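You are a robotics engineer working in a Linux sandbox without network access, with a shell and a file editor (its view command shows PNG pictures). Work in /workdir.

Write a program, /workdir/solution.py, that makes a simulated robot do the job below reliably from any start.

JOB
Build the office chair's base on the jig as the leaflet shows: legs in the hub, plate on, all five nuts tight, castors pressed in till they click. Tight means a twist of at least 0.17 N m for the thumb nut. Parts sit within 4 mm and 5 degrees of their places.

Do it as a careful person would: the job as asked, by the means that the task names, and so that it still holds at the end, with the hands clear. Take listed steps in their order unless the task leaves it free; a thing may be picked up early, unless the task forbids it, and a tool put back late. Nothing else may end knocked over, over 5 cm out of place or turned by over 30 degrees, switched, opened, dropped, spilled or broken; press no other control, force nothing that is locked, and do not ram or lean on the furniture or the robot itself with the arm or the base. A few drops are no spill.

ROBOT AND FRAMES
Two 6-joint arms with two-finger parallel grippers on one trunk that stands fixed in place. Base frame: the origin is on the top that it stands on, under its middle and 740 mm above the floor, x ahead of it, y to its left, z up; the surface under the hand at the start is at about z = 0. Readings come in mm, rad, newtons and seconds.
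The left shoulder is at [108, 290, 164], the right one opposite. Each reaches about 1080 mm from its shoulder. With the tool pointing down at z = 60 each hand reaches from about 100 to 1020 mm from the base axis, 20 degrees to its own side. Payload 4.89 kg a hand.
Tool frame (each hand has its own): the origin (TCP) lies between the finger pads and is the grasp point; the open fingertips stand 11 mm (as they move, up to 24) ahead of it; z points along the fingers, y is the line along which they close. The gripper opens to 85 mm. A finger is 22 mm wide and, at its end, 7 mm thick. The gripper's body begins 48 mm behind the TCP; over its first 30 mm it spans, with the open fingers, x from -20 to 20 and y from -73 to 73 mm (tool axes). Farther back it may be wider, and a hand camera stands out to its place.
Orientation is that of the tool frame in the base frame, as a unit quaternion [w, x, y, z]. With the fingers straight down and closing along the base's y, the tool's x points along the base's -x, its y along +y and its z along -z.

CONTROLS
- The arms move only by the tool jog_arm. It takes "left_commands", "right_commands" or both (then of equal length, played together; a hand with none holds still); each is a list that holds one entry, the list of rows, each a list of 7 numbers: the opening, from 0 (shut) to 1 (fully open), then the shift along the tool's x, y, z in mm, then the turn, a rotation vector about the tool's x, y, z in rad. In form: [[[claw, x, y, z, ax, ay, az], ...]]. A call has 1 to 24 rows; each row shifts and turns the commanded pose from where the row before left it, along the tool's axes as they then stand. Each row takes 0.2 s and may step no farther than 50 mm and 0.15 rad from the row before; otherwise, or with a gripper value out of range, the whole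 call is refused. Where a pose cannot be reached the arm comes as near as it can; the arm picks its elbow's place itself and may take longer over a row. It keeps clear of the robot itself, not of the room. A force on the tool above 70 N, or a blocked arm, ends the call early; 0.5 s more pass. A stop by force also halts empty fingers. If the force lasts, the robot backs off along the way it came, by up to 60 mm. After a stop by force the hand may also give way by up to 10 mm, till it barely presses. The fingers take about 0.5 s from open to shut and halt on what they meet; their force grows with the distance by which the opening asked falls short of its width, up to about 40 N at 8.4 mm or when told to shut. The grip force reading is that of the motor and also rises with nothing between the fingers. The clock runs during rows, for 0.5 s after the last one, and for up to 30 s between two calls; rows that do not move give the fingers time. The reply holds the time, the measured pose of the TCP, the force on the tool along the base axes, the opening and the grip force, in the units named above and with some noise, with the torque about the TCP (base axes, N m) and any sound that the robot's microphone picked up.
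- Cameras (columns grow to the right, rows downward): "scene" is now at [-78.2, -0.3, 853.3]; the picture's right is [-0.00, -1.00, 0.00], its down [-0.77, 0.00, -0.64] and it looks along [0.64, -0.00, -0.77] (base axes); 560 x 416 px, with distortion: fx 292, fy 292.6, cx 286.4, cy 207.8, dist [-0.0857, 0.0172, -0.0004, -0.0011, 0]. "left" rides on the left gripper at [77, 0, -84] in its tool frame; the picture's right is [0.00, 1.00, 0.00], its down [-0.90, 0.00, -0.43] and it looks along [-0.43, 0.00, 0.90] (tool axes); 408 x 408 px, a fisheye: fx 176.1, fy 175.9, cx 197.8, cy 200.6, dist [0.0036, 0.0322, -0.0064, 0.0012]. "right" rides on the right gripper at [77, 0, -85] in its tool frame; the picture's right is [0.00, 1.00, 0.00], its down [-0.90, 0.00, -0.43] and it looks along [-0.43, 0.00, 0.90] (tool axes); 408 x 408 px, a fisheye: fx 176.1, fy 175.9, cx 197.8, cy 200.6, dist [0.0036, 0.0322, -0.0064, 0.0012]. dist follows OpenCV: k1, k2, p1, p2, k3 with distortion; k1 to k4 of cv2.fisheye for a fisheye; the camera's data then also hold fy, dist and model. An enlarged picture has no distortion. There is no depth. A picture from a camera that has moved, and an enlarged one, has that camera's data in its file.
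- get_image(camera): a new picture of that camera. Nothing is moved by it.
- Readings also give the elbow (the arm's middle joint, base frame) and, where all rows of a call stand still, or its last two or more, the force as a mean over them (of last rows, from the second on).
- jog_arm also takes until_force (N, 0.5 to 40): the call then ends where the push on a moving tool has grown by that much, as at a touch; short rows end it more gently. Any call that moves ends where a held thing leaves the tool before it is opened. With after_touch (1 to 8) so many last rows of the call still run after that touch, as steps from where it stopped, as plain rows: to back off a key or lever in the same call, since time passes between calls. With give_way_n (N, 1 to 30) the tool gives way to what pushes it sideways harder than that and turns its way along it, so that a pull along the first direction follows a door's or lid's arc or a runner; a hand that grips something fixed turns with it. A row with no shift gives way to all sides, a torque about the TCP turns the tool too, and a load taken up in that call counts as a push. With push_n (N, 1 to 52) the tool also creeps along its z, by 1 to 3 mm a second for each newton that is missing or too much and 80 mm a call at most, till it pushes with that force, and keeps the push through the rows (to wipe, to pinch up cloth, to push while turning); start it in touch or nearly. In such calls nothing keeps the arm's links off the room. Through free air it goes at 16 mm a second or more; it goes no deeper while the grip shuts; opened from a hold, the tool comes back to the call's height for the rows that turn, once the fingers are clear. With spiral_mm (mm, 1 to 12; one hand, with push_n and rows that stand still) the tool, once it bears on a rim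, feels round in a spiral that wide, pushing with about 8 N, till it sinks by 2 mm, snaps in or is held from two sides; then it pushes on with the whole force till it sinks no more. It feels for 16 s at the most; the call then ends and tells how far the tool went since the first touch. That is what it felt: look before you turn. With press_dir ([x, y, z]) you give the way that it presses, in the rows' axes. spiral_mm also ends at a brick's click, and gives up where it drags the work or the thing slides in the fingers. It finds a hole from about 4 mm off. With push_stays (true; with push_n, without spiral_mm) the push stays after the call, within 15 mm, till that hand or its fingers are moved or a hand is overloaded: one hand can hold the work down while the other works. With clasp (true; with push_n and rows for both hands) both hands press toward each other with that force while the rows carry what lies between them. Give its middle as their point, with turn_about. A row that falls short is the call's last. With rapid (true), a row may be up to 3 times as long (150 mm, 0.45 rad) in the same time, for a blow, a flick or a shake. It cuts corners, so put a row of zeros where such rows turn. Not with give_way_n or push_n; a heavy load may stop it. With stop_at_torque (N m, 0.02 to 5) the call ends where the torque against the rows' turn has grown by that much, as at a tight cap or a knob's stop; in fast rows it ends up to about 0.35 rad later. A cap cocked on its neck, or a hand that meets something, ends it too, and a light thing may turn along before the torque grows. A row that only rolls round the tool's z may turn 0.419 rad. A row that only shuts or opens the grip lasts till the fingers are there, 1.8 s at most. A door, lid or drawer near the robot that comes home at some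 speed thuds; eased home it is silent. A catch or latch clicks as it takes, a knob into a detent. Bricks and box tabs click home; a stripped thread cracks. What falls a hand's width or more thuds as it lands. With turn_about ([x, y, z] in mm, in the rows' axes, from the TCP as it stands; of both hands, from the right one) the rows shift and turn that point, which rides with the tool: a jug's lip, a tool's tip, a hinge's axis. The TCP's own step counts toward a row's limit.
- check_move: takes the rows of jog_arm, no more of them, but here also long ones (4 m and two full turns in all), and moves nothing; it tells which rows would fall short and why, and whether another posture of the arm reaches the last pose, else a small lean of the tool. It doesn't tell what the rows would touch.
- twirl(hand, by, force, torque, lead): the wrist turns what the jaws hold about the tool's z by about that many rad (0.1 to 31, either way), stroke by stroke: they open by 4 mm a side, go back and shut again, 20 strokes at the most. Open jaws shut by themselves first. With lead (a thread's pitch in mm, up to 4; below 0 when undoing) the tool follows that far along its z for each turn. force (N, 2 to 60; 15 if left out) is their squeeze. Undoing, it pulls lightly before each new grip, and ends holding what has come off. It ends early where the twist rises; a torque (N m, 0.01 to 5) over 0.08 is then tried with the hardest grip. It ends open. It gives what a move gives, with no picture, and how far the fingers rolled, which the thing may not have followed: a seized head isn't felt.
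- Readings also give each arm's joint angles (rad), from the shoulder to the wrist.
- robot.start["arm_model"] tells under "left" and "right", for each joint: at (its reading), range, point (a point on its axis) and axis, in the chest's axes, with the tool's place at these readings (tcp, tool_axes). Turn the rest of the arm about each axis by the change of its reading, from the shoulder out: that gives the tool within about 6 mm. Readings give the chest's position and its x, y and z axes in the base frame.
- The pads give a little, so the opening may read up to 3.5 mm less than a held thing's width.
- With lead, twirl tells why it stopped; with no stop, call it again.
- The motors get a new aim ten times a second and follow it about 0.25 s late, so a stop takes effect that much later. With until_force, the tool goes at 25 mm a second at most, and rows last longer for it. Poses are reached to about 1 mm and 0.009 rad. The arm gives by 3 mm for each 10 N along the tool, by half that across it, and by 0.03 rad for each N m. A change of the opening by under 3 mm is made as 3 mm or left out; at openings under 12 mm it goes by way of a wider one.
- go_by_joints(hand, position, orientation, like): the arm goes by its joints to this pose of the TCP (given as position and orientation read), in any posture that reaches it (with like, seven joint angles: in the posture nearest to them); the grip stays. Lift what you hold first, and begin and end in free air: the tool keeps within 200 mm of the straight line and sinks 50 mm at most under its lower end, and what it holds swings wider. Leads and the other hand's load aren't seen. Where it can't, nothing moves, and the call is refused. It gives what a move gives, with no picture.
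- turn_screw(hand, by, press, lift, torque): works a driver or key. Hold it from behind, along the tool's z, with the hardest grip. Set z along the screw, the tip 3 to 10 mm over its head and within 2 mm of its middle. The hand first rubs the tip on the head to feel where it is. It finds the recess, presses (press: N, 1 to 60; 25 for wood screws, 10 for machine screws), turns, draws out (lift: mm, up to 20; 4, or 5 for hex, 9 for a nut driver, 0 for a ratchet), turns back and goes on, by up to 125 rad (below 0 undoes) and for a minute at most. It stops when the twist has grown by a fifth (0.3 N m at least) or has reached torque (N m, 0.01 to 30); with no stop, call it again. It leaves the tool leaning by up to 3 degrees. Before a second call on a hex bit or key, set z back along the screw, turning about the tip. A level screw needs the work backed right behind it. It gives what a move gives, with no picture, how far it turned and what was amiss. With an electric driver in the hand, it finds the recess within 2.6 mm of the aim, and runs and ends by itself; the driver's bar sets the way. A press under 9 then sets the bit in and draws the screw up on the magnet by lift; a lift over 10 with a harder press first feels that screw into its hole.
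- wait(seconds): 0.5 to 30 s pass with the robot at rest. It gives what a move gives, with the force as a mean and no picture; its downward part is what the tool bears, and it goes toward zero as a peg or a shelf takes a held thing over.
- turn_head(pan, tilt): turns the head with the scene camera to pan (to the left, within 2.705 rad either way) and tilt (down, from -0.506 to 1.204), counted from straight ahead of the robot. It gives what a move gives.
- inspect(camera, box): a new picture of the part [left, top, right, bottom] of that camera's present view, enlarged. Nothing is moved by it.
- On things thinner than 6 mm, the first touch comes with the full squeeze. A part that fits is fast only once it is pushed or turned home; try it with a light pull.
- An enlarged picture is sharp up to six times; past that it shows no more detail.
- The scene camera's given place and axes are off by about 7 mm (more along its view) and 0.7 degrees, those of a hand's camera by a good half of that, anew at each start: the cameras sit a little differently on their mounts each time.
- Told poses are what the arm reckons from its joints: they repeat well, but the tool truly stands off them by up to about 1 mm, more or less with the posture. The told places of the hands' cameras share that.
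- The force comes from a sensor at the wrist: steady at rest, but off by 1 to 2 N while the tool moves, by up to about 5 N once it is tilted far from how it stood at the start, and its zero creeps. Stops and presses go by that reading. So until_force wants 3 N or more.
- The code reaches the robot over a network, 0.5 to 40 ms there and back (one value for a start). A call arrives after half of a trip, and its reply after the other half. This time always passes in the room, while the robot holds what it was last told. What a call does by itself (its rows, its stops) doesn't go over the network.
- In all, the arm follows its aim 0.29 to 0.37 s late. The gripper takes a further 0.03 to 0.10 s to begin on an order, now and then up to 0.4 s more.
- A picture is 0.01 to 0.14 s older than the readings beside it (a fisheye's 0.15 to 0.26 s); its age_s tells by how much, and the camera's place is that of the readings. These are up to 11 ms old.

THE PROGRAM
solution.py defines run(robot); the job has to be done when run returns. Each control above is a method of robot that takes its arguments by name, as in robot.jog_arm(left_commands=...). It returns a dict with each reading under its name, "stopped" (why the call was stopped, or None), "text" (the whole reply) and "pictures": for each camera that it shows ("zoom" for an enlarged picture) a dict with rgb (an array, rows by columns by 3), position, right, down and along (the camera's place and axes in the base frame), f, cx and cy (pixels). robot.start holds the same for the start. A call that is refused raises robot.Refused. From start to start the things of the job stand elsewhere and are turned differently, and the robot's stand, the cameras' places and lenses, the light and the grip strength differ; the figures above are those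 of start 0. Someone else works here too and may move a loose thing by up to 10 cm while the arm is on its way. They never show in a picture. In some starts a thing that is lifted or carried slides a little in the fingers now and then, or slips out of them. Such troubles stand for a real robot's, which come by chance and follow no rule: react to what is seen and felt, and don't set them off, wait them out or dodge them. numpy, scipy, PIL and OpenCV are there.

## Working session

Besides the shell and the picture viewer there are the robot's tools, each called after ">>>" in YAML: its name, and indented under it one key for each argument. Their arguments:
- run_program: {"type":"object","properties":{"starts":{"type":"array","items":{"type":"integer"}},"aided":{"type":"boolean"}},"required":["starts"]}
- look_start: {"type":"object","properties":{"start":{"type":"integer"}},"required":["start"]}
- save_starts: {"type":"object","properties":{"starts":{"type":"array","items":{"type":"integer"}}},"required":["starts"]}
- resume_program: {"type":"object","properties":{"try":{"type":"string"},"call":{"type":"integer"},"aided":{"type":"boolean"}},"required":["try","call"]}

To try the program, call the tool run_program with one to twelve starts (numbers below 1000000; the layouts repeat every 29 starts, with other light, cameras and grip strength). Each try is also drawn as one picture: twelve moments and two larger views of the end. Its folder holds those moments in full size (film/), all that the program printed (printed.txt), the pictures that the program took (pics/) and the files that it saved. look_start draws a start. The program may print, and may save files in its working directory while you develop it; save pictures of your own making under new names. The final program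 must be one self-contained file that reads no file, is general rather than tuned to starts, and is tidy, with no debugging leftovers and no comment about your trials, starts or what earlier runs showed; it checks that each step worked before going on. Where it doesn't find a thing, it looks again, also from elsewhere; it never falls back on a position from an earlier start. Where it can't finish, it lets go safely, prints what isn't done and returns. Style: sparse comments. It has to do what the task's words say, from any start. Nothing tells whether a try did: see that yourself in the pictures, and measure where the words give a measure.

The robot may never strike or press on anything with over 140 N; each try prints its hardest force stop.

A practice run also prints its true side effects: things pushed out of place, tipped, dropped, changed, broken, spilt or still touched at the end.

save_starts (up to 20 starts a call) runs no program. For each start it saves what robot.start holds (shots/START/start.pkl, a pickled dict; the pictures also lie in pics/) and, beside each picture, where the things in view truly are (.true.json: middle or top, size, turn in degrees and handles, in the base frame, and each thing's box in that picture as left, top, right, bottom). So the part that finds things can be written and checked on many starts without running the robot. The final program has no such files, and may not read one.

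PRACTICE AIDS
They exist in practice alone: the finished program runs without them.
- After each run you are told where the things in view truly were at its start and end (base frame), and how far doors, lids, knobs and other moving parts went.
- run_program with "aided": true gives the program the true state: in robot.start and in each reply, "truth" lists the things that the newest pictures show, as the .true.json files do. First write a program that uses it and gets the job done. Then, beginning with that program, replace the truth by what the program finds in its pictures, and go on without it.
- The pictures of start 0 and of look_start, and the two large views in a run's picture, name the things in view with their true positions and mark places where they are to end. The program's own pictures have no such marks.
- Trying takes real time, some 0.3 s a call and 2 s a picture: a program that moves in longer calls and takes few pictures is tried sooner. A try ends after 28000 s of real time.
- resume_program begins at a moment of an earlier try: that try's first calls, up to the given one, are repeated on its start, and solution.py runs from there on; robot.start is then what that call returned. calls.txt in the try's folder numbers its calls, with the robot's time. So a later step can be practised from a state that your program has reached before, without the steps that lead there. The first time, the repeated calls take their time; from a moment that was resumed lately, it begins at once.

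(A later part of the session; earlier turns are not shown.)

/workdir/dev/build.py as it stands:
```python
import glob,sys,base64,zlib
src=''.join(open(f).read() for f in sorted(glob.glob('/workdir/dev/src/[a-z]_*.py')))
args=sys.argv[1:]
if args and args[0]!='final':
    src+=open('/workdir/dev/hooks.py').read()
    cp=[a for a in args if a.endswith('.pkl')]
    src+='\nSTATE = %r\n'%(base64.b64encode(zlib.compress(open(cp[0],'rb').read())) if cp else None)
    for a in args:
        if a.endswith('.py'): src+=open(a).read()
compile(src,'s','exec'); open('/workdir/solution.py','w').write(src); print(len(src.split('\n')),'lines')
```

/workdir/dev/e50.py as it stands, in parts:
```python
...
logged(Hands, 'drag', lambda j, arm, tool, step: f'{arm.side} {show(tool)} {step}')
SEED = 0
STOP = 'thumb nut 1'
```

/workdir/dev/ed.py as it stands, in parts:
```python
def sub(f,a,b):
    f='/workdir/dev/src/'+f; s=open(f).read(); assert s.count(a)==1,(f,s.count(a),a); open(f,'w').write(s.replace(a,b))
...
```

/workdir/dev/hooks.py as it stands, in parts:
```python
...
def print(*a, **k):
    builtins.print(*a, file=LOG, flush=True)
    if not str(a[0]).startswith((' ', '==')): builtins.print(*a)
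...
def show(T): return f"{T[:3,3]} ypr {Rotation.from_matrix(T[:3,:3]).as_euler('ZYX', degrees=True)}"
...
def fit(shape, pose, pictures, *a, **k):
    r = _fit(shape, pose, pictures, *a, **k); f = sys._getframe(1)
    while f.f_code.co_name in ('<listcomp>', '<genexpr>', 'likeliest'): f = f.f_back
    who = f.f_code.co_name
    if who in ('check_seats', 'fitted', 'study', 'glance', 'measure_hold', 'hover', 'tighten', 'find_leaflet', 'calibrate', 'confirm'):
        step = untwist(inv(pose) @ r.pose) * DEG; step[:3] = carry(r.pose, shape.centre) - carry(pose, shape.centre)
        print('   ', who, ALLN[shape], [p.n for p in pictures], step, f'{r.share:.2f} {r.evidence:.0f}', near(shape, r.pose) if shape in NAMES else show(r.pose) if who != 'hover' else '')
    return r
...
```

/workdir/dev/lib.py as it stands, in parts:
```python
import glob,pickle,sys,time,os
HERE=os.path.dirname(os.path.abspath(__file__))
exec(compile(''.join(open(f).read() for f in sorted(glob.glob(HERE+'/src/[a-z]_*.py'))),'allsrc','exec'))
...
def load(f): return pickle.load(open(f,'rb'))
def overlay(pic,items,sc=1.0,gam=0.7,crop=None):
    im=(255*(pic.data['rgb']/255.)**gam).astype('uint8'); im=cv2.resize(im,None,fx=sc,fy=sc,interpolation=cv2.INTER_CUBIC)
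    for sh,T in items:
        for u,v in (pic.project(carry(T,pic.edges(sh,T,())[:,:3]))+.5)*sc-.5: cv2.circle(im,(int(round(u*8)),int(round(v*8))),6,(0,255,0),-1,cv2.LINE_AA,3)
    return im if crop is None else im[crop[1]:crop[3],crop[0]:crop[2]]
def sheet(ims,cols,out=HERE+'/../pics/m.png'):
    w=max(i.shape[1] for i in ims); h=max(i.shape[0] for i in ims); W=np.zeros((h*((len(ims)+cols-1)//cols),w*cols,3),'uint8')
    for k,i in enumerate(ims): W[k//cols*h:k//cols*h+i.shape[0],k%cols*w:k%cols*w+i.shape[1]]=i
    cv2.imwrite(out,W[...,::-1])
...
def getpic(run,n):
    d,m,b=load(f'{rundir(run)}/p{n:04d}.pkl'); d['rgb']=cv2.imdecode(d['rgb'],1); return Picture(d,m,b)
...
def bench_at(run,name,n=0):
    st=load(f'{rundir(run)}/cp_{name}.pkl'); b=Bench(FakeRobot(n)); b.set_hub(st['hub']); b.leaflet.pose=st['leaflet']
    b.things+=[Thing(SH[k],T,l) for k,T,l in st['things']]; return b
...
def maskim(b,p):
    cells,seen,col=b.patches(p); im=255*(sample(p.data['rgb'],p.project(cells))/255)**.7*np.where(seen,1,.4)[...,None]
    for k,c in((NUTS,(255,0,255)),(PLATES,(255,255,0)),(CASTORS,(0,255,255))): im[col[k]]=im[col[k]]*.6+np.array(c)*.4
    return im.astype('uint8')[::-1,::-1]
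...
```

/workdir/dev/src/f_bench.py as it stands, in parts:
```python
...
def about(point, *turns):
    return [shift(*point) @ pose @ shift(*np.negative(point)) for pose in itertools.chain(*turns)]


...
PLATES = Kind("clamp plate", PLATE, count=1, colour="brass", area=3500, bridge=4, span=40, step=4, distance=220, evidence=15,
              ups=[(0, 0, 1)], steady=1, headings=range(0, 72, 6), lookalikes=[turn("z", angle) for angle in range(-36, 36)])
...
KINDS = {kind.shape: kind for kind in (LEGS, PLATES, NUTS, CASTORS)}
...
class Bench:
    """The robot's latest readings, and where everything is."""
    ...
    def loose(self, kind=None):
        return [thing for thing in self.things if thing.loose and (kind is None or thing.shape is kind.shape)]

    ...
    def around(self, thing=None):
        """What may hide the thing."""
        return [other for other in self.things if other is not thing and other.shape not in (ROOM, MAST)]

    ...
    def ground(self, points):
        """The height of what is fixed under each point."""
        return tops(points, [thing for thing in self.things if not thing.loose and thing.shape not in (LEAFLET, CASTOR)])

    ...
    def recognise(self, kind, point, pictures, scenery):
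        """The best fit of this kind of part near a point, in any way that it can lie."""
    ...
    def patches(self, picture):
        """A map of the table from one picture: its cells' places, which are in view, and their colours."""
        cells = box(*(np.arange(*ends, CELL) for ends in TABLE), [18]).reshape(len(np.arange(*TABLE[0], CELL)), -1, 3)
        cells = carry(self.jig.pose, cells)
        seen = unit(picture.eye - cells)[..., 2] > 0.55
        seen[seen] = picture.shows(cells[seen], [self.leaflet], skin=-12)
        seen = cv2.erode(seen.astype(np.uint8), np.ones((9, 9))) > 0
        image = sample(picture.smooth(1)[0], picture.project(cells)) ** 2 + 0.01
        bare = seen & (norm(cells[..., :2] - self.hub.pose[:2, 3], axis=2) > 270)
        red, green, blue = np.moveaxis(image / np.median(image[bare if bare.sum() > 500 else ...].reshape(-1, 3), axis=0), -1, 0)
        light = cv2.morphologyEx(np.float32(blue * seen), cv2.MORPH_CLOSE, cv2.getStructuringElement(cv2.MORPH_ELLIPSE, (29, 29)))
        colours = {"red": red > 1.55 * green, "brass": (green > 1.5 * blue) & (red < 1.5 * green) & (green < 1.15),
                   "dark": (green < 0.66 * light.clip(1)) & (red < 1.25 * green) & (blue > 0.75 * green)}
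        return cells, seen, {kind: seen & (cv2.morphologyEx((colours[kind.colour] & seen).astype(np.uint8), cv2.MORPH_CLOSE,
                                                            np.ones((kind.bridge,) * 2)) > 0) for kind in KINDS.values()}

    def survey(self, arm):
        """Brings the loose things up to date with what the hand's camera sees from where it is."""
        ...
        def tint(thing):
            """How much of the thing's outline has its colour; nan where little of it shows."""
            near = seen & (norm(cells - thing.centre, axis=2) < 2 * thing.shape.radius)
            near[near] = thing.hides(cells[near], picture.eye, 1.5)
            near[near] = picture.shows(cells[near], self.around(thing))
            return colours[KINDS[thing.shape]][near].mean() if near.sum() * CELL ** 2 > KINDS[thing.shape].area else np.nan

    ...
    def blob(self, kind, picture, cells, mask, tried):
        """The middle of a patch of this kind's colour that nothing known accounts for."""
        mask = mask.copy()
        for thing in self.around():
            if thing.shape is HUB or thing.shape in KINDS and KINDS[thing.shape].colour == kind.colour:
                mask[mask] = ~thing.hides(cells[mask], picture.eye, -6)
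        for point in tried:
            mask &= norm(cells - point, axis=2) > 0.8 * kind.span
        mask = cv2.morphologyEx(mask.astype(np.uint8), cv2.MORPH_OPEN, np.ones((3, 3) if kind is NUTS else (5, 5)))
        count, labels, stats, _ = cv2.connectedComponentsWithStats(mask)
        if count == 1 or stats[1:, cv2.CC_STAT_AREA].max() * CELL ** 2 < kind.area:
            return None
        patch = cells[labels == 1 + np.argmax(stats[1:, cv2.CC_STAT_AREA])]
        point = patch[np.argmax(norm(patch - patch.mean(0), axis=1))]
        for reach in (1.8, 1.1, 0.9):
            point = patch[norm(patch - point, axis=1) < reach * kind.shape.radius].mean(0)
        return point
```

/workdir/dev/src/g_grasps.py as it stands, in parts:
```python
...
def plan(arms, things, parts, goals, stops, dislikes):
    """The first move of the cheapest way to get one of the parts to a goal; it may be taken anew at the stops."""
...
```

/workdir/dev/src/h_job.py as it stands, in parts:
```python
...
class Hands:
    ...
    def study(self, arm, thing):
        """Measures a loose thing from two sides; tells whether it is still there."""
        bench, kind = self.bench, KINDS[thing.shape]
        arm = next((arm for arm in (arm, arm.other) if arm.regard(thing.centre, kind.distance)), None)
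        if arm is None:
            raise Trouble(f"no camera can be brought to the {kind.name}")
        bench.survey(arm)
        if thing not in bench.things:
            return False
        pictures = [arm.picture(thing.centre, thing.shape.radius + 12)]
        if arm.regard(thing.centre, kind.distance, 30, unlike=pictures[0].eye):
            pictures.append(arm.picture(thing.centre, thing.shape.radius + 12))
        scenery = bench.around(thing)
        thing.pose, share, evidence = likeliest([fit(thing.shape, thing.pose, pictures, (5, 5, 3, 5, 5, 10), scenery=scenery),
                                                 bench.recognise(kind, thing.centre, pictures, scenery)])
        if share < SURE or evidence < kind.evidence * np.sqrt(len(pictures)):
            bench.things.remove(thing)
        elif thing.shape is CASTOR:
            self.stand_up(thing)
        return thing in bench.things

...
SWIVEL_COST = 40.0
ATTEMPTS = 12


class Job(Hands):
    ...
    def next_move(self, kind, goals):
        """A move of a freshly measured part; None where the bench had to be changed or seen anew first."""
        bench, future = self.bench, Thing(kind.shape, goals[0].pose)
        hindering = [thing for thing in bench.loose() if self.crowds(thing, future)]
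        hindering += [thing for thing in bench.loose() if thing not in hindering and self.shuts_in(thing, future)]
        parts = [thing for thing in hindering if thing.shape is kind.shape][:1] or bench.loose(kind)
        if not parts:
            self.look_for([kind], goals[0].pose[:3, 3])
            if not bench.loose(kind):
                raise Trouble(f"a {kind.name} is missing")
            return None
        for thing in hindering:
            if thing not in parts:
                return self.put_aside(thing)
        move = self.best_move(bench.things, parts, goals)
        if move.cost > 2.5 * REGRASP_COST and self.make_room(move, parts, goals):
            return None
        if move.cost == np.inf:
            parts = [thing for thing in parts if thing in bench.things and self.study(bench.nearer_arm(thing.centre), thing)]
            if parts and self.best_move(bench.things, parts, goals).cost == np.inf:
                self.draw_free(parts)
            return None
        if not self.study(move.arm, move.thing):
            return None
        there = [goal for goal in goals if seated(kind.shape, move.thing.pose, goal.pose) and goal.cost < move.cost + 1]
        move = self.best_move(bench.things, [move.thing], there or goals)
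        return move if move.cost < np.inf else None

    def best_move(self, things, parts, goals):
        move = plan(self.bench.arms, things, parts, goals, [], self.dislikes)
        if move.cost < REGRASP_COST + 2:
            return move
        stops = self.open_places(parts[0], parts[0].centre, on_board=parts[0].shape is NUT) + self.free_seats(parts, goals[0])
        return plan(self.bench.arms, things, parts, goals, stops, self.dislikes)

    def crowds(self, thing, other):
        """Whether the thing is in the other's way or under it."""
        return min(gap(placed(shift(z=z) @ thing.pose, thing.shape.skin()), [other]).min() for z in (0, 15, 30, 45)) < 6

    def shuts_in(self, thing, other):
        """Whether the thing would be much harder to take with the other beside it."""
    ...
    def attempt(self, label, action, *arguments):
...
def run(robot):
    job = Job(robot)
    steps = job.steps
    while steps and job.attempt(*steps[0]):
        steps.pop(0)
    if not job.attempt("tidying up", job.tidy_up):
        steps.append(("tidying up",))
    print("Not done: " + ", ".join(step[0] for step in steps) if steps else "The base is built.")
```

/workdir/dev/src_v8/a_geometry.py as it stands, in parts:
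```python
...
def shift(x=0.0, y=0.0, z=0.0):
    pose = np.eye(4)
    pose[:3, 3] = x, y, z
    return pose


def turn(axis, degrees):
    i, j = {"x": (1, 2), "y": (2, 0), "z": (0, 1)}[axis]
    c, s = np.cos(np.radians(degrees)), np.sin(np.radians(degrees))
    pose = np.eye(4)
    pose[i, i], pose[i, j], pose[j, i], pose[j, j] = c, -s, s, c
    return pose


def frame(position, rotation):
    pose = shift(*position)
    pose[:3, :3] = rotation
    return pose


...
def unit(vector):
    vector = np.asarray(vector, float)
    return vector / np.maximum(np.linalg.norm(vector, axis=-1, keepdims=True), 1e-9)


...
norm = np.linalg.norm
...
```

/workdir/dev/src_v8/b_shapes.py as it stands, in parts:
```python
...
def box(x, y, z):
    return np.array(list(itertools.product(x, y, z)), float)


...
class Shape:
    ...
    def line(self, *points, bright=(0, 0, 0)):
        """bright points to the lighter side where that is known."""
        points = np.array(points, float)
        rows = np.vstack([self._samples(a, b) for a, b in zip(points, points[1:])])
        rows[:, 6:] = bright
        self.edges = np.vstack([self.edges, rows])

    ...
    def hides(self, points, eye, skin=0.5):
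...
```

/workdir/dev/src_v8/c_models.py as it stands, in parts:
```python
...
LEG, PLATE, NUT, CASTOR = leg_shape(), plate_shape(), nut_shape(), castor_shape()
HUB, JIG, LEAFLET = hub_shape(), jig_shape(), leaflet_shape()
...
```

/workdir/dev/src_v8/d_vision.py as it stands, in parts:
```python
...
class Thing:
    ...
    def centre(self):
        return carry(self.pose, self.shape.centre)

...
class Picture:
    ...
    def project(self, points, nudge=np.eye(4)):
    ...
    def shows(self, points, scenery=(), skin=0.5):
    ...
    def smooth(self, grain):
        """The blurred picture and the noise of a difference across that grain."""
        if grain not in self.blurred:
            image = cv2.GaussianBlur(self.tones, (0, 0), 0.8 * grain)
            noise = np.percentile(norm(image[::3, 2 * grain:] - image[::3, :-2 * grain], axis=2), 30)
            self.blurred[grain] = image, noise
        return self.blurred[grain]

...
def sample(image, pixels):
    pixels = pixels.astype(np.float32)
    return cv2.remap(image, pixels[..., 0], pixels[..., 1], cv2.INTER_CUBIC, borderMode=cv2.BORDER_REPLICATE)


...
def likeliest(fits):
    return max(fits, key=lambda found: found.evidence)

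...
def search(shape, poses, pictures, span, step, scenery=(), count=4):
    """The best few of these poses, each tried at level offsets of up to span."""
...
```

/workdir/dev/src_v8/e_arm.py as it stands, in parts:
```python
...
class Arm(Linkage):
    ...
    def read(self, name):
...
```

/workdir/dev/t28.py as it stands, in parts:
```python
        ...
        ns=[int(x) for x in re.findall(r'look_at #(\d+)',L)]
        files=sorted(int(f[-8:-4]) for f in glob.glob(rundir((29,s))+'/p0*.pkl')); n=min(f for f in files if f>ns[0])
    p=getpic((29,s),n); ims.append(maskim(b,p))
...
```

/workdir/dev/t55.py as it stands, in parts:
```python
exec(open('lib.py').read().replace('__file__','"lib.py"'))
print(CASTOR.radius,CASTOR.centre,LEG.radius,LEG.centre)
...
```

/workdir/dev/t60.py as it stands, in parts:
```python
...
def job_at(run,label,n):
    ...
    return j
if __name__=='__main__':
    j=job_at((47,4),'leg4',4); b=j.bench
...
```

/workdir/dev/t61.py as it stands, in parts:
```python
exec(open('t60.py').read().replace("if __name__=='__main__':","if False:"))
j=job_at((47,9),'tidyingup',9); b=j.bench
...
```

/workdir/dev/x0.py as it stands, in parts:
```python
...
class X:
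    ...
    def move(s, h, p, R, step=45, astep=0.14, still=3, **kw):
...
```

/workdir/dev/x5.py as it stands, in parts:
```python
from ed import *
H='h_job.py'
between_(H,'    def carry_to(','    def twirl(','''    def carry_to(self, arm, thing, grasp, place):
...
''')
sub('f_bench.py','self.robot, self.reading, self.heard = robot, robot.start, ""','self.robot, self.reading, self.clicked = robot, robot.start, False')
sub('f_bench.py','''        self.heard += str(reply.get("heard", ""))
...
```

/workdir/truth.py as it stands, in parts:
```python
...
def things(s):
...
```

```bash
cd /workdir/dev; cp -r src src_v9; cat > /tmp/p.py <<'E'
from ed import *
sub('f_bench.py','''        """The middle of a patch of this kind's colour that nothing known accounts for."""
        mask = mask.copy()
        for thing in self.around():
            if thing.shape is HUB or thing.shape in KINDS and KINDS[thing.shape].colour == kind.colour:
                mask[mask] = ~thing.hides(cells[mask], picture.eye, -6)
        for point in tried:
            mask &= norm(cells - point, axis=2) > 0.8 * kind.span
''','''        """The middle of a patch of this kind's colour that nothing known accounts for."""
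        mask, alike = mask.copy(), (HUB, LEG, CASTOR) if kind.colour == "dark" else (kind.shape,)
        for thing in self.around():
            if thing.shape in alike:
                mask[mask] = ~thing.hides(cells[mask], picture.eye, -6)
        for point in tried:
            mask &= norm(np.cross(cells - point, unit(picture.eye - point)), axis=2) > 0.8 * kind.span
''')
sub('f_bench.py','''            point = patch[norm(patch - point, axis=1) < reach * kind.shape.radius].mean(0)
        return point
''','''            point = patch[norm(patch - point, axis=1) < reach * kind.shape.radius].mean(0)
        sight = np.linspace(picture.eye, point, 100)
        return sight[np.argmax(sight[:, 2] - self.ground(sight) < point[2] + 1)]
''')
sub('h_job.py','''        thing.pose, share, evidence = likeliest([fit(thing.shape, thing.pose, pictures, (5, 5, 3, 5, 5, 10), scenery=scenery),
                                                 bench.recognise(kind, thing.centre, pictures, scenery)])
''','''        found = [fit(thing.shape, thing.pose, pictures, (5, 5, 3, 5, 5, 10), scenery=scenery),
                 bench.recognise(kind, thing.centre, pictures, scenery)]
        if likeliest(found).share < 0.65:
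            perched = about(thing.centre, (shift(z=z) @ turn("x", x) @ turn("y", y)
                                           for z, x, y in itertools.product(range(-24, 43, 6), (-10, 0, 10), (-10, 0, 10))))
            found += [fit(thing.shape, pose, pictures, (5, 5, 5, 7, 7, 10), scenery=scenery)
                      for pose in search(thing.shape, np.array(perched) @ thing.pose, pictures, kind.span / 2, kind.step / 2, scenery)]
        thing.pose, share, evidence = likeliest(found)
''')
sub('h_job.py','''        return plan(self.bench.arms, things, parts, goals, stops, self.dislikes)
''','''        move = plan(self.bench.arms, things, parts, goals, stops, self.dislikes)
        if move.cost < np.inf or len(parts) == 1:
            return move
        return min((self.best_move(things, [part], goals) for part in parts), key=lambda move: move.cost)
''')
sub('h_job.py','''        hindering = [thing for thing in bench.loose() if self.crowds(thing, future)]
        hindering += [thing for thing in bench.loose() if thing not in hindering and self.shuts_in(thing, future)]
        parts = [thing for thing in hindering if thing.shape is kind.shape][:1] or bench.loose(kind)
''','''        hindering = sorted((thing for thing in bench.loose() if self.crowds(thing, future) or self.shuts_in(thing, future)),
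                           key=lambda thing: -thing.centre[2])
        parts = [thing for thing in hindering if thing.shape is kind.shape][-1:] or bench.loose(kind)
''')
E
PYTHONPATH=. python3 /tmp/p.py; cat > t62.py <<'E'
exec(open('t60.py').read().replace("if __name__=='__main__':","if False:"))
class FA:
    def __init__(s,pics): s.pics=list(pics); s.load=None; s.other=s
    def regard(s,*a,**k): return True
    def picture(s,*a): return s.pics.pop(0) if len(s.pics)>1 else s.pics[0]
def E(p,ypr): return frame(p,Rotation.from_euler('ZYX',ypr,degrees=True).as_matrix())
j=job_at((47,6),'leg4',6); b=j.bench; b.survey=lambda a:None
for P,ns in ((E([801.2,-182.6,65.],[164.5,11.9,-83.3]),(240,242)),(E([797.2,-186.8,64.3],[161.9,11.9,-84.9]),(260,262)),(E([803.9,-149.1,-6.2],[162.3,-11.1,173.7]),(260,262))):
    t=Thing(LEG,P,True); b.things.append(t); t0=time.time(); c=t.centre
    ok=Job.study(j,FA([getpic((47,6),n) for n in ns]),t); print(ok,show(t.pose),t.centre-c,time.time()-t0)
    if ok: b.things.remove(t)
    sheet([overlay(getpic((47,6),n),[(LEG,t.pose)]) for n in ns],2) if ns[0]==240 else 0
for s,n in ((12,339),(12,341),(1,243),(1,245)):
    j=job_at((47,s),'clampplate',s); b=j.bench; b.things.remove(b.loose(PLATES)[0])
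    try: p=getpic((47,s),n)
    except Exception as e: print(e); continue
    b.survey(FA([p])); print(s,n,[(show(t.pose),t.centre) for t in b.loose(PLATES)])
E
ls ../runs/047_start12/p03[34]* ../runs/047_start1/p024*; python3 t62.py
```

```text
../runs/047_start1/p0244.pkl
../runs/047_start1/p0246.pkl
../runs/047_start1/p0248.pkl
../runs/047_start12/p0340.pkl
../runs/047_start12/p0342.pkl
../runs/047_start12/p0344.pkl
../runs/047_start12/p0348.pkl
{'leg': 90, 'clamp plate': 180, 'thumb nut': 240, 'castor': 366, 'leaflet': 54}
False [ 805.62 -190.42   35.75] ypr [160.19   1.07 -83.42] [ 5.24  4.01 -0.23] 15.373116254806519
True [ 800.87 -190.54   33.87] ypr [160.71  -7.15 -76.22] [ 2.37 -0.18 19.41] 14.489761114120483
False [ 776.57 -182.54   47.02] ypr [160.85   3.85 -86.85] [-26.85 -18.84   3.59] 10.547496557235718
[Errno 2] No such file or directory: '/workdir/dev/../runs/047_start12/p0339.pkl'
[Errno 2] No such file or directory: '/workdir/dev/../runs/047_start12/p0341.pkl'
[Errno 2] No such file or directory: '/workdir/dev/../runs/047_start1/p0243.pkl'
[Errno 2] No such file or directory: '/workdir/dev/../runs/047_start1/p0245.pkl'
```

```bash
cd /workdir/dev; sed -i 's/((12,339),(12,341),(1,243),(1,245))/((12,340),(12,342),(1,244),(1,246))/' t62.py; python3 t62.py; grep -a "recognise leg \[240" ../runs/047_start6/log.txt
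```

```text
{'leg': 90, 'clamp plate': 180, 'thumb nut': 240, 'castor': 366, 'leaflet': 54}
False [ 805.62 -190.42   35.75] ypr [160.19   1.07 -83.42] [ 5.24  4.01 -0.23] 13.323714017868042
True [ 800.87 -190.54   33.87] ypr [160.71  -7.15 -76.22] [ 2.37 -0.18 19.41] 13.573683977127075
False [ 776.57 -182.54   47.02] ypr [160.85   3.85 -86.85] [-26.85 -18.84   3.59] 10.263533353805542
12 340 []
12 342 []
1 244 []
1 246 []
    recognise leg [240, 242] -> [ 807.3 -191.3   49.8] ypr [159.5   8.6 -85.9] 0.41 -15 | est-true [  9.2   1.8 -25.1] yaw 161.0 tilt 76 43.9s
```

View /workdir/pics/m.png

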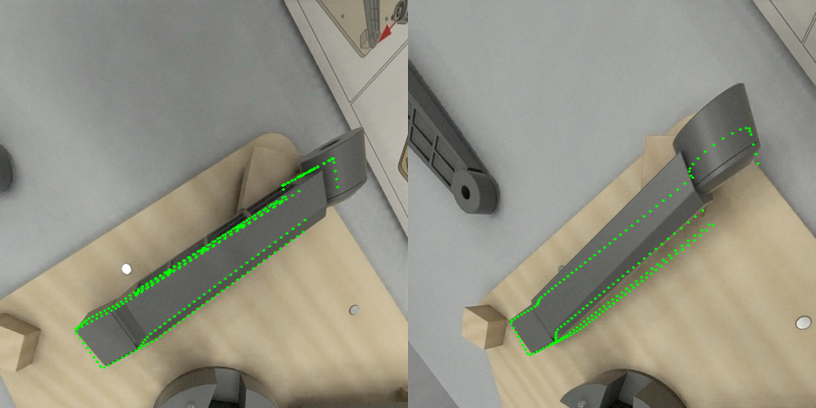

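```bash
cd /workdir/dev; cat > /tmp/p.py <<'E'
from ed import *
sub('h_job.py','''            perched = about(thing.centre, (shift(z=z) @ turn("x", x) @ turn("y", y)
                                           for z, x, y in itertools.product(range(-24, 43, 6), (-10, 0, 10), (-10, 0, 10))))
''','''            perched = about(thing.centre, (shift(z=z) @ turn("x", x) @ turn("y", y)
                                           for z, x, y in box(range(-14, 36, 7), range(-24, 25, 8), range(-24, 25, 8))))
''')
E
PYTHONPATH=. python3 /tmp/p.py; cat >> t62.py <<'E'
ims=[]
_r=Bench.recognise
def rr(s,k,p,*a):
    r=_r(s,k,p,*a); print('   rec',k.name,p,show(r.pose),r.share,r.evidence); return r
Bench.recognise=rr
for s,n in ((12,340),(1,244)):
    j=job_at((47,s),'clampplate',s); b=j.bench; b.things.remove(b.loose(PLATES)[0]); p=getpic((47,s),n)
    b.survey(FA([p])); ims+=[maskim(b,p),p.data['rgb']]
sheet(ims,2)
E
python3 t62.py
```

```text
{'leg': 90, 'clamp plate': 180, 'thumb nut': 240, 'castor': 366, 'leaflet': 54}
True [ 801.78 -189.27   40.02] ypr [161.75  -4.67 -73.83] [-0.07  0.88 18.05] 18.37141180038452
True [ 800.86 -190.56   33.88] ypr [160.69  -7.19 -76.13] [ 2.38 -0.16 19.52] 18.06299090385437
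False [ 776.57 -182.54   47.02] ypr [160.85   3.85 -86.85] [-26.85 -18.84   3.59] 13.444422483444214
12 340 []
12 342 []
1 244 []
1 246 []
```

View /workdir/pics/m.png

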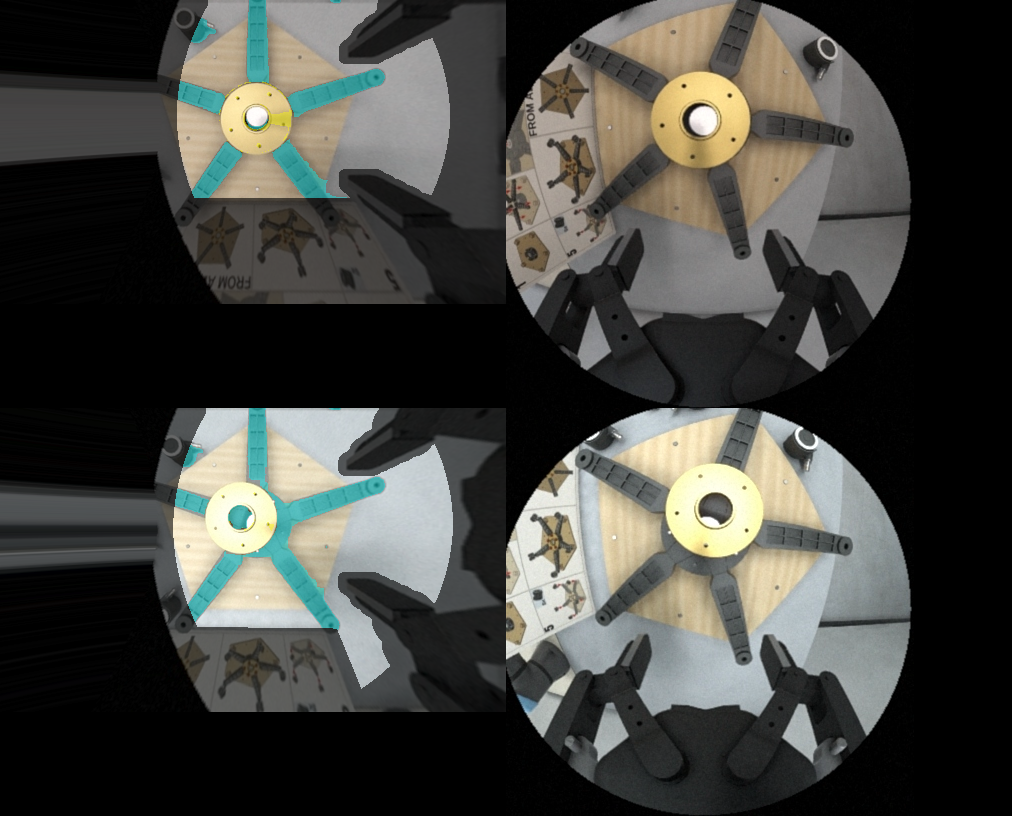

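```bash
cd /workdir/dev; cat > t63.py <<'E'
exec(open('lib.py').read().replace('__file__','"lib.py"'))
import re as _re
def cols(b,picture):
    cells,seen,_=b.patches(picture)
    image = sample(picture.smooth(1)[0], picture.project(cells)) ** 2 + 0.01
    bare = seen & (norm(cells[..., :2] - b.hub.pose[:2, 3], axis=2) > 270)
    return cells,seen,image / np.median(image[bare if bare.sum() > 500 else ...].reshape(-1, 3), axis=0)
rows=[]
for d in sorted(glob.glob('../runs/046_*'))+sorted(glob.glob('../runs/047_*')):
    s=int(d.split('start')[1]); run=(int(d.split('/')[-1][:3]),s)
    cps=sorted((load(f)['n'],f.split('cp_')[1][:-4]) for f in glob.glob(d+'/cp_*.pkl'))
    k=0
    for f in sorted(glob.glob(d+'/p0*.pkl')):
        n=int(f[-8:-4]); lab=[l for m,l in cps if m<=n][-1]
        if lab.startswith(('clamp','finding')): continue
        if load(f)[0].get('model')!='fisheye': continue
        k+=1
        if k%3: continue
        b=bench_at(run,lab); p=getpic(run,n); cells,seen,im=cols(b,p)
        pl=[t for t in b.things if t.shape is PLATE]
        if not pl: continue
        pl=pl[0]; m=seen.copy(); m[m]=pl.hides(cells[m],p.eye,1.5); m[m]=p.shows(cells[m],b.around(pl))
        w=seen&(norm(cells[...,:2]-b.hub.pose[:2,3],axis=2)<190); w[w]=p.shows(cells[w],b.around(),-6)
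        f=lambda m:(np.median(im[m],0) if m.sum()>500 else np.full(3,np.nan))
        q=np.percentile((im[...,1]/im[...,2])[w],97) if w.sum()>500 else np.nan
        rows.append((*run,n,pl.loose,*f(m),*f(w),q))
R=np.array(rows,float); pickle.dump(R,open('/tmp/R.pkl','wb'))
from PIL import Image,ImageDraw
im=Image.new('RGB',(1400,700),'white'); D=ImageDraw.Draw(im)
for r in R:
    for c,col in ((r[4:7],'red' if r[3] else 'magenta'),(r[7:10],'blue')):
        if np.isfinite(c[0]):
            for x0,y in ((0,c[1]/3),(700,(c[0]/c[1]-.8)/.8)):
                u,v=x0+(c[1]/c[2]-1)*200,690-y*680; D.ellipse((u-2,v-2,u+2,v+2),fill=col)
for x0 in (0,700):
    for g in (1.25,1.5,1.75,2,2.5,3): D.line((x0+(g-1)*200,0,x0+(g-1)*200,700),fill='grey'); D.text((x0+(g-1)*200,0),str(g),fill='black')
for y in (.5,1,1.15,1.5,2): D.line((0,690-y/3*680,700,690-y/3*680),fill='grey'); D.text((0,690-y/3*680),str(y),fill='black')
for y in (1,1.1,1.2,1.3,1.4,1.5): D.line((700,690-(y-.8)/.8*680,1400,690-(y-.8)/.8*680),fill='grey'); D.text((700,690-(y-.8)/.8*680),str(y),fill='black')
im.save('../pics/m.png'); print(len(R), np.nanpercentile(R[:,10],(50,90,99,100)))
E
time python3 t63.py
```

```text
166 [1.31 1.32 1.36 1.37]
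real	0m36.412s
user	1m1.983s
sys	0m7.458s
```

View /workdir/pics/m.png

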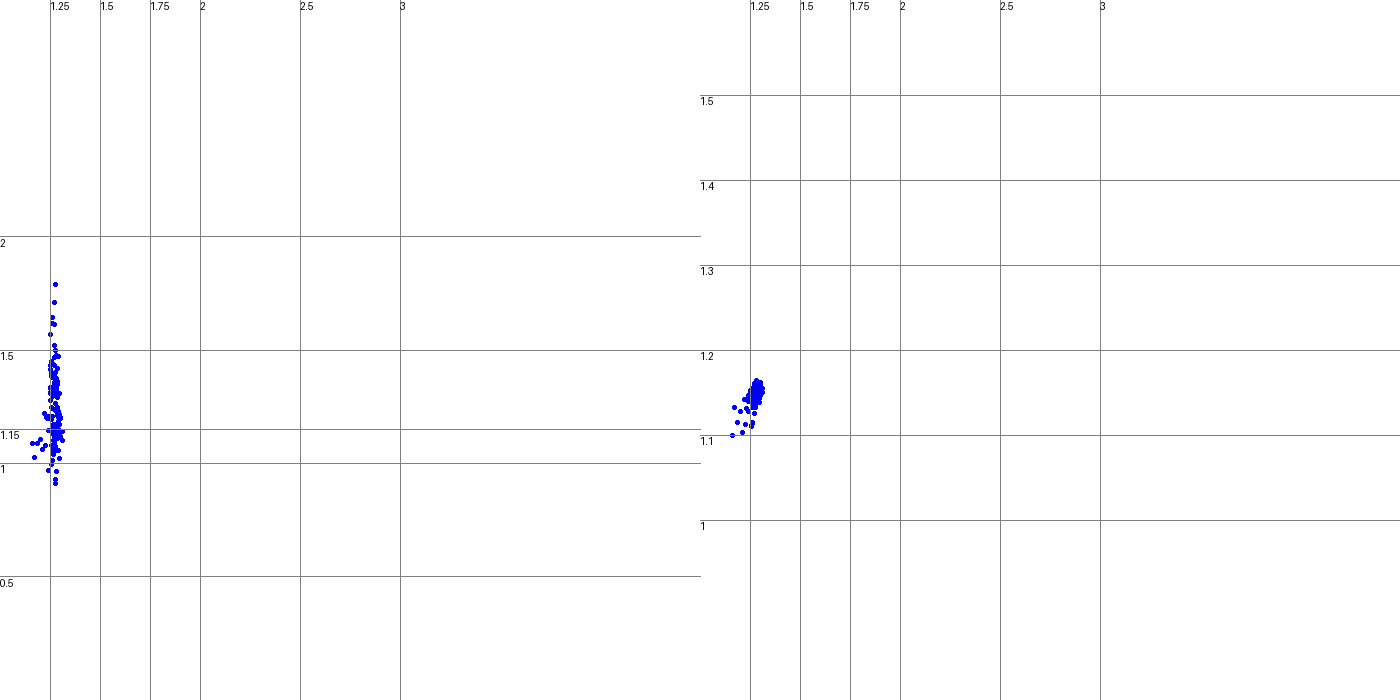

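```bash
cd /workdir/dev; sed -i 's/m\[m\]=pl.hides(cells\[m\],p.eye,1.5); m\[m\]=p.shows(cells\[m\],b.around(pl))/m[m]=pl.hides(cells[m],p.eye,0.0)/; s/if k%3: continue/if k%2: continue/' t63.py; python3 t63.py
```

```text
255 [1.3  1.33 1.35 1.37]
```

View /workdir/pics/m.png

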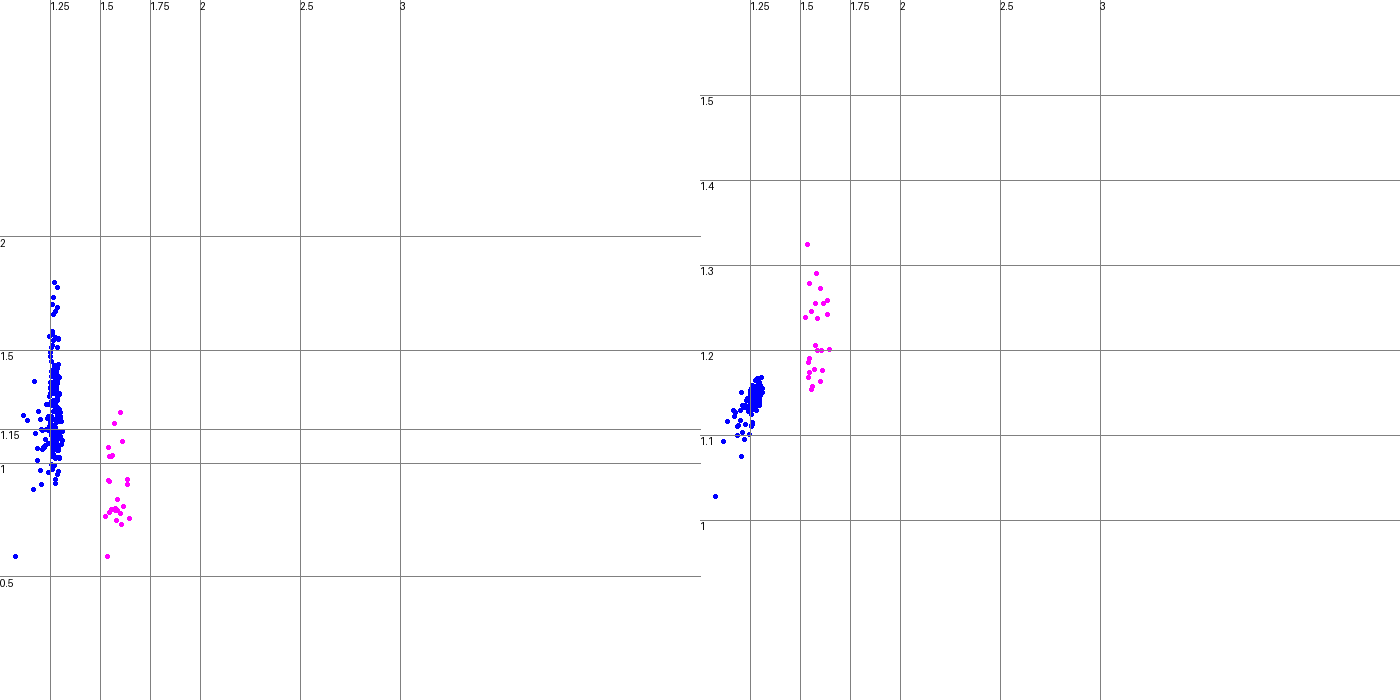

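```bash
cd /workdir/dev; cat > /tmp/p.py <<'E'
from ed import *
sub('f_bench.py','''"brass": (green > 1.5 * blue) & (red < 1.5 * green) & (green < 1.15),''','''"brass": (green > 1.43 * blue) & (red < 1.5 * green),''')
sub('f_bench.py','''thing.hides(cells[near], picture.eye, 1.5)''','''thing.hides(cells[near], picture.eye, 1.0)''')
E
PYTHONPATH=. python3 /tmp/p.py; sed -i 's/^for P,ns in (\(.*\)):$/for P,ns in ():/' t62.py; python3 t62.py; python3 - <<'E'
import cv2
from PIL import Image
im=Image.open('/workdir/start0/pics/000_scene.png'); print(im.size)
E
ls ../pics | head -50
```

```text
{'leg': 90, 'clamp plate': 180, 'thumb nut': 240, 'castor': 366, 'leaflet': 54}
12 340 [('[ 707.86 -103.75   69.55] ypr [ 6.24 -0.8  -0.98]', array([ 707.72, -103.62,   78.04]))]
12 342 [('[ 708.07 -104.67   69.59] ypr [6.53 0.16 0.06]', array([ 708.09, -104.67,   78.09]))]
1 244 []
1 246 [('[626.66 -21.11  70.52] ypr [ 4.23 -0.83  0.66]', array([626.55, -21.21,  79.02]))]
   rec clamp plate [ 696.48 -120.39   79.66] [ 707.86 -103.75   69.55] ypr [ 6.24 -0.8  -0.98] 0.8127667903900146 79.30499728187576
(560, 416)
m.png
m1.png
m2.png
```

```bash
cd /workdir/dev; cat > /tmp/p.py <<'E'
from ed import *
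sub('h_job.py','''    while steps and job.attempt(*steps[0]):
        steps.pop(0)
''','''    while steps:
        # Steps of one kind may be done in any order, so one that keeps failing waits for the others.
        done = next((step for step in steps * ROUNDS if step[1] == steps[0][1] and job.attempt(*step)), None)
        if done is None:
            break
        steps.remove(done)
''')
sub('h_job.py','ATTEMPTS = 12\n','ATTEMPTS, ROUNDS = 4, 3\n')
E
PYTHONPATH=. python3 /tmp/p.py; ls ../runs | head -20; ls ../runs/001*/pics ../runs/002*/pics | head -40
```

```text
002_start1
004_start0
005_start0
006_start10
007_start10
008_start0
009_start0
010_start0
011_start0
012_start0
013_start0
014_start0
015_start0
016_start0
017_start0
018_start0
019_start0
020_start0
021_start0
022_start1
../runs/002_start1/pics:
000_left.json
000_left.png
000_right.json
000_right.png
000_scene.json
000_scene.pngls: cannot access '../runs/001*/pics': No such file or directory
```

```bash
cd /workdir/dev; ls ../runs/004*/pics ../runs/005*/pics | grep png | head -40; sed -i 's/^DROPS = .*/DROPS = {LEG: 0.3, PLATE: 0.5, NUT: 0.35, CASTOR: 0.3}/; s/^STOP = .*/STOP = None/; s/^SEED = 0/SEED = 1/' e50.py; python3 t16.py 3 9 2>&1 | tail -3
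```

```text
000_left.png
000_right.png
000_scene.png
001_zoom.png
006_left.png
007_zoom.png
011_left.png
012_zoom.png
014_right.png
015_zoom.png
017_left.png
020_left.png
021_zoom.png
000_left.png
000_right.png
000_scene.png
004_left.png
005_zoom.png
006_zoom.png
007_zoom.png
008_zoom.png
012_left.png
013_zoom.png
015_zoom.png
019_zoom.png
021_zoom.png
024_zoom.png
026_zoom.png
028_zoom.png
031_zoom.png
033_zoom.png
035_zoom.png
038_zoom.png
041_zoom.png
{'leg': 90, 'clamp plate': 180, 'thumb nut': 240, 'castor': 366, 'leaflet': 54}
3 [665.  45.] Rle0 | Rle0 | Rle0 | Rle2 | Rle0 | Lcl0 | Lth0 | Lth1 | Lth1 | Lth1 | Lth6 | Rca12 Rca18 | Lca6>own Rca0~ Rca0 | Lca8>own Lca0~ Lca0 | Lca12>own Lca0~ Lca0 | Lca9 Lca1 | 28s
9 [715.  45.] Lca4>table Rle1 | Rle0 | Rle10>OTHER Lle0 | Rle2 | Rle0 | Lcl0 | Lth0 | Lth0 | Lth0 | Lth0 | Lth0 | Lca10 Lca23 | Lca8>own Rca0~ Rca0 | Lca7 Lca0 | Lca6>own Lca0~ Lca0 | Lca11>own Rca0~ Rca0 | 26s
```

```bash
cd /workdir/dev; python3 build.py dev e50.py; python3 - <<'E'
from PIL import Image
import glob
fs=['../runs/004_start0/pics/%s_zoom.png'%n for n in ('001','007','012','015','021')]
W=Image.new('RGB',(1680,850))
for k,f in enumerate(fs): W.paste(Image.open(f),(k%3*560,k//3*425))
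W.save('../pics/m.png')
E
```

```text
2026 lines
```

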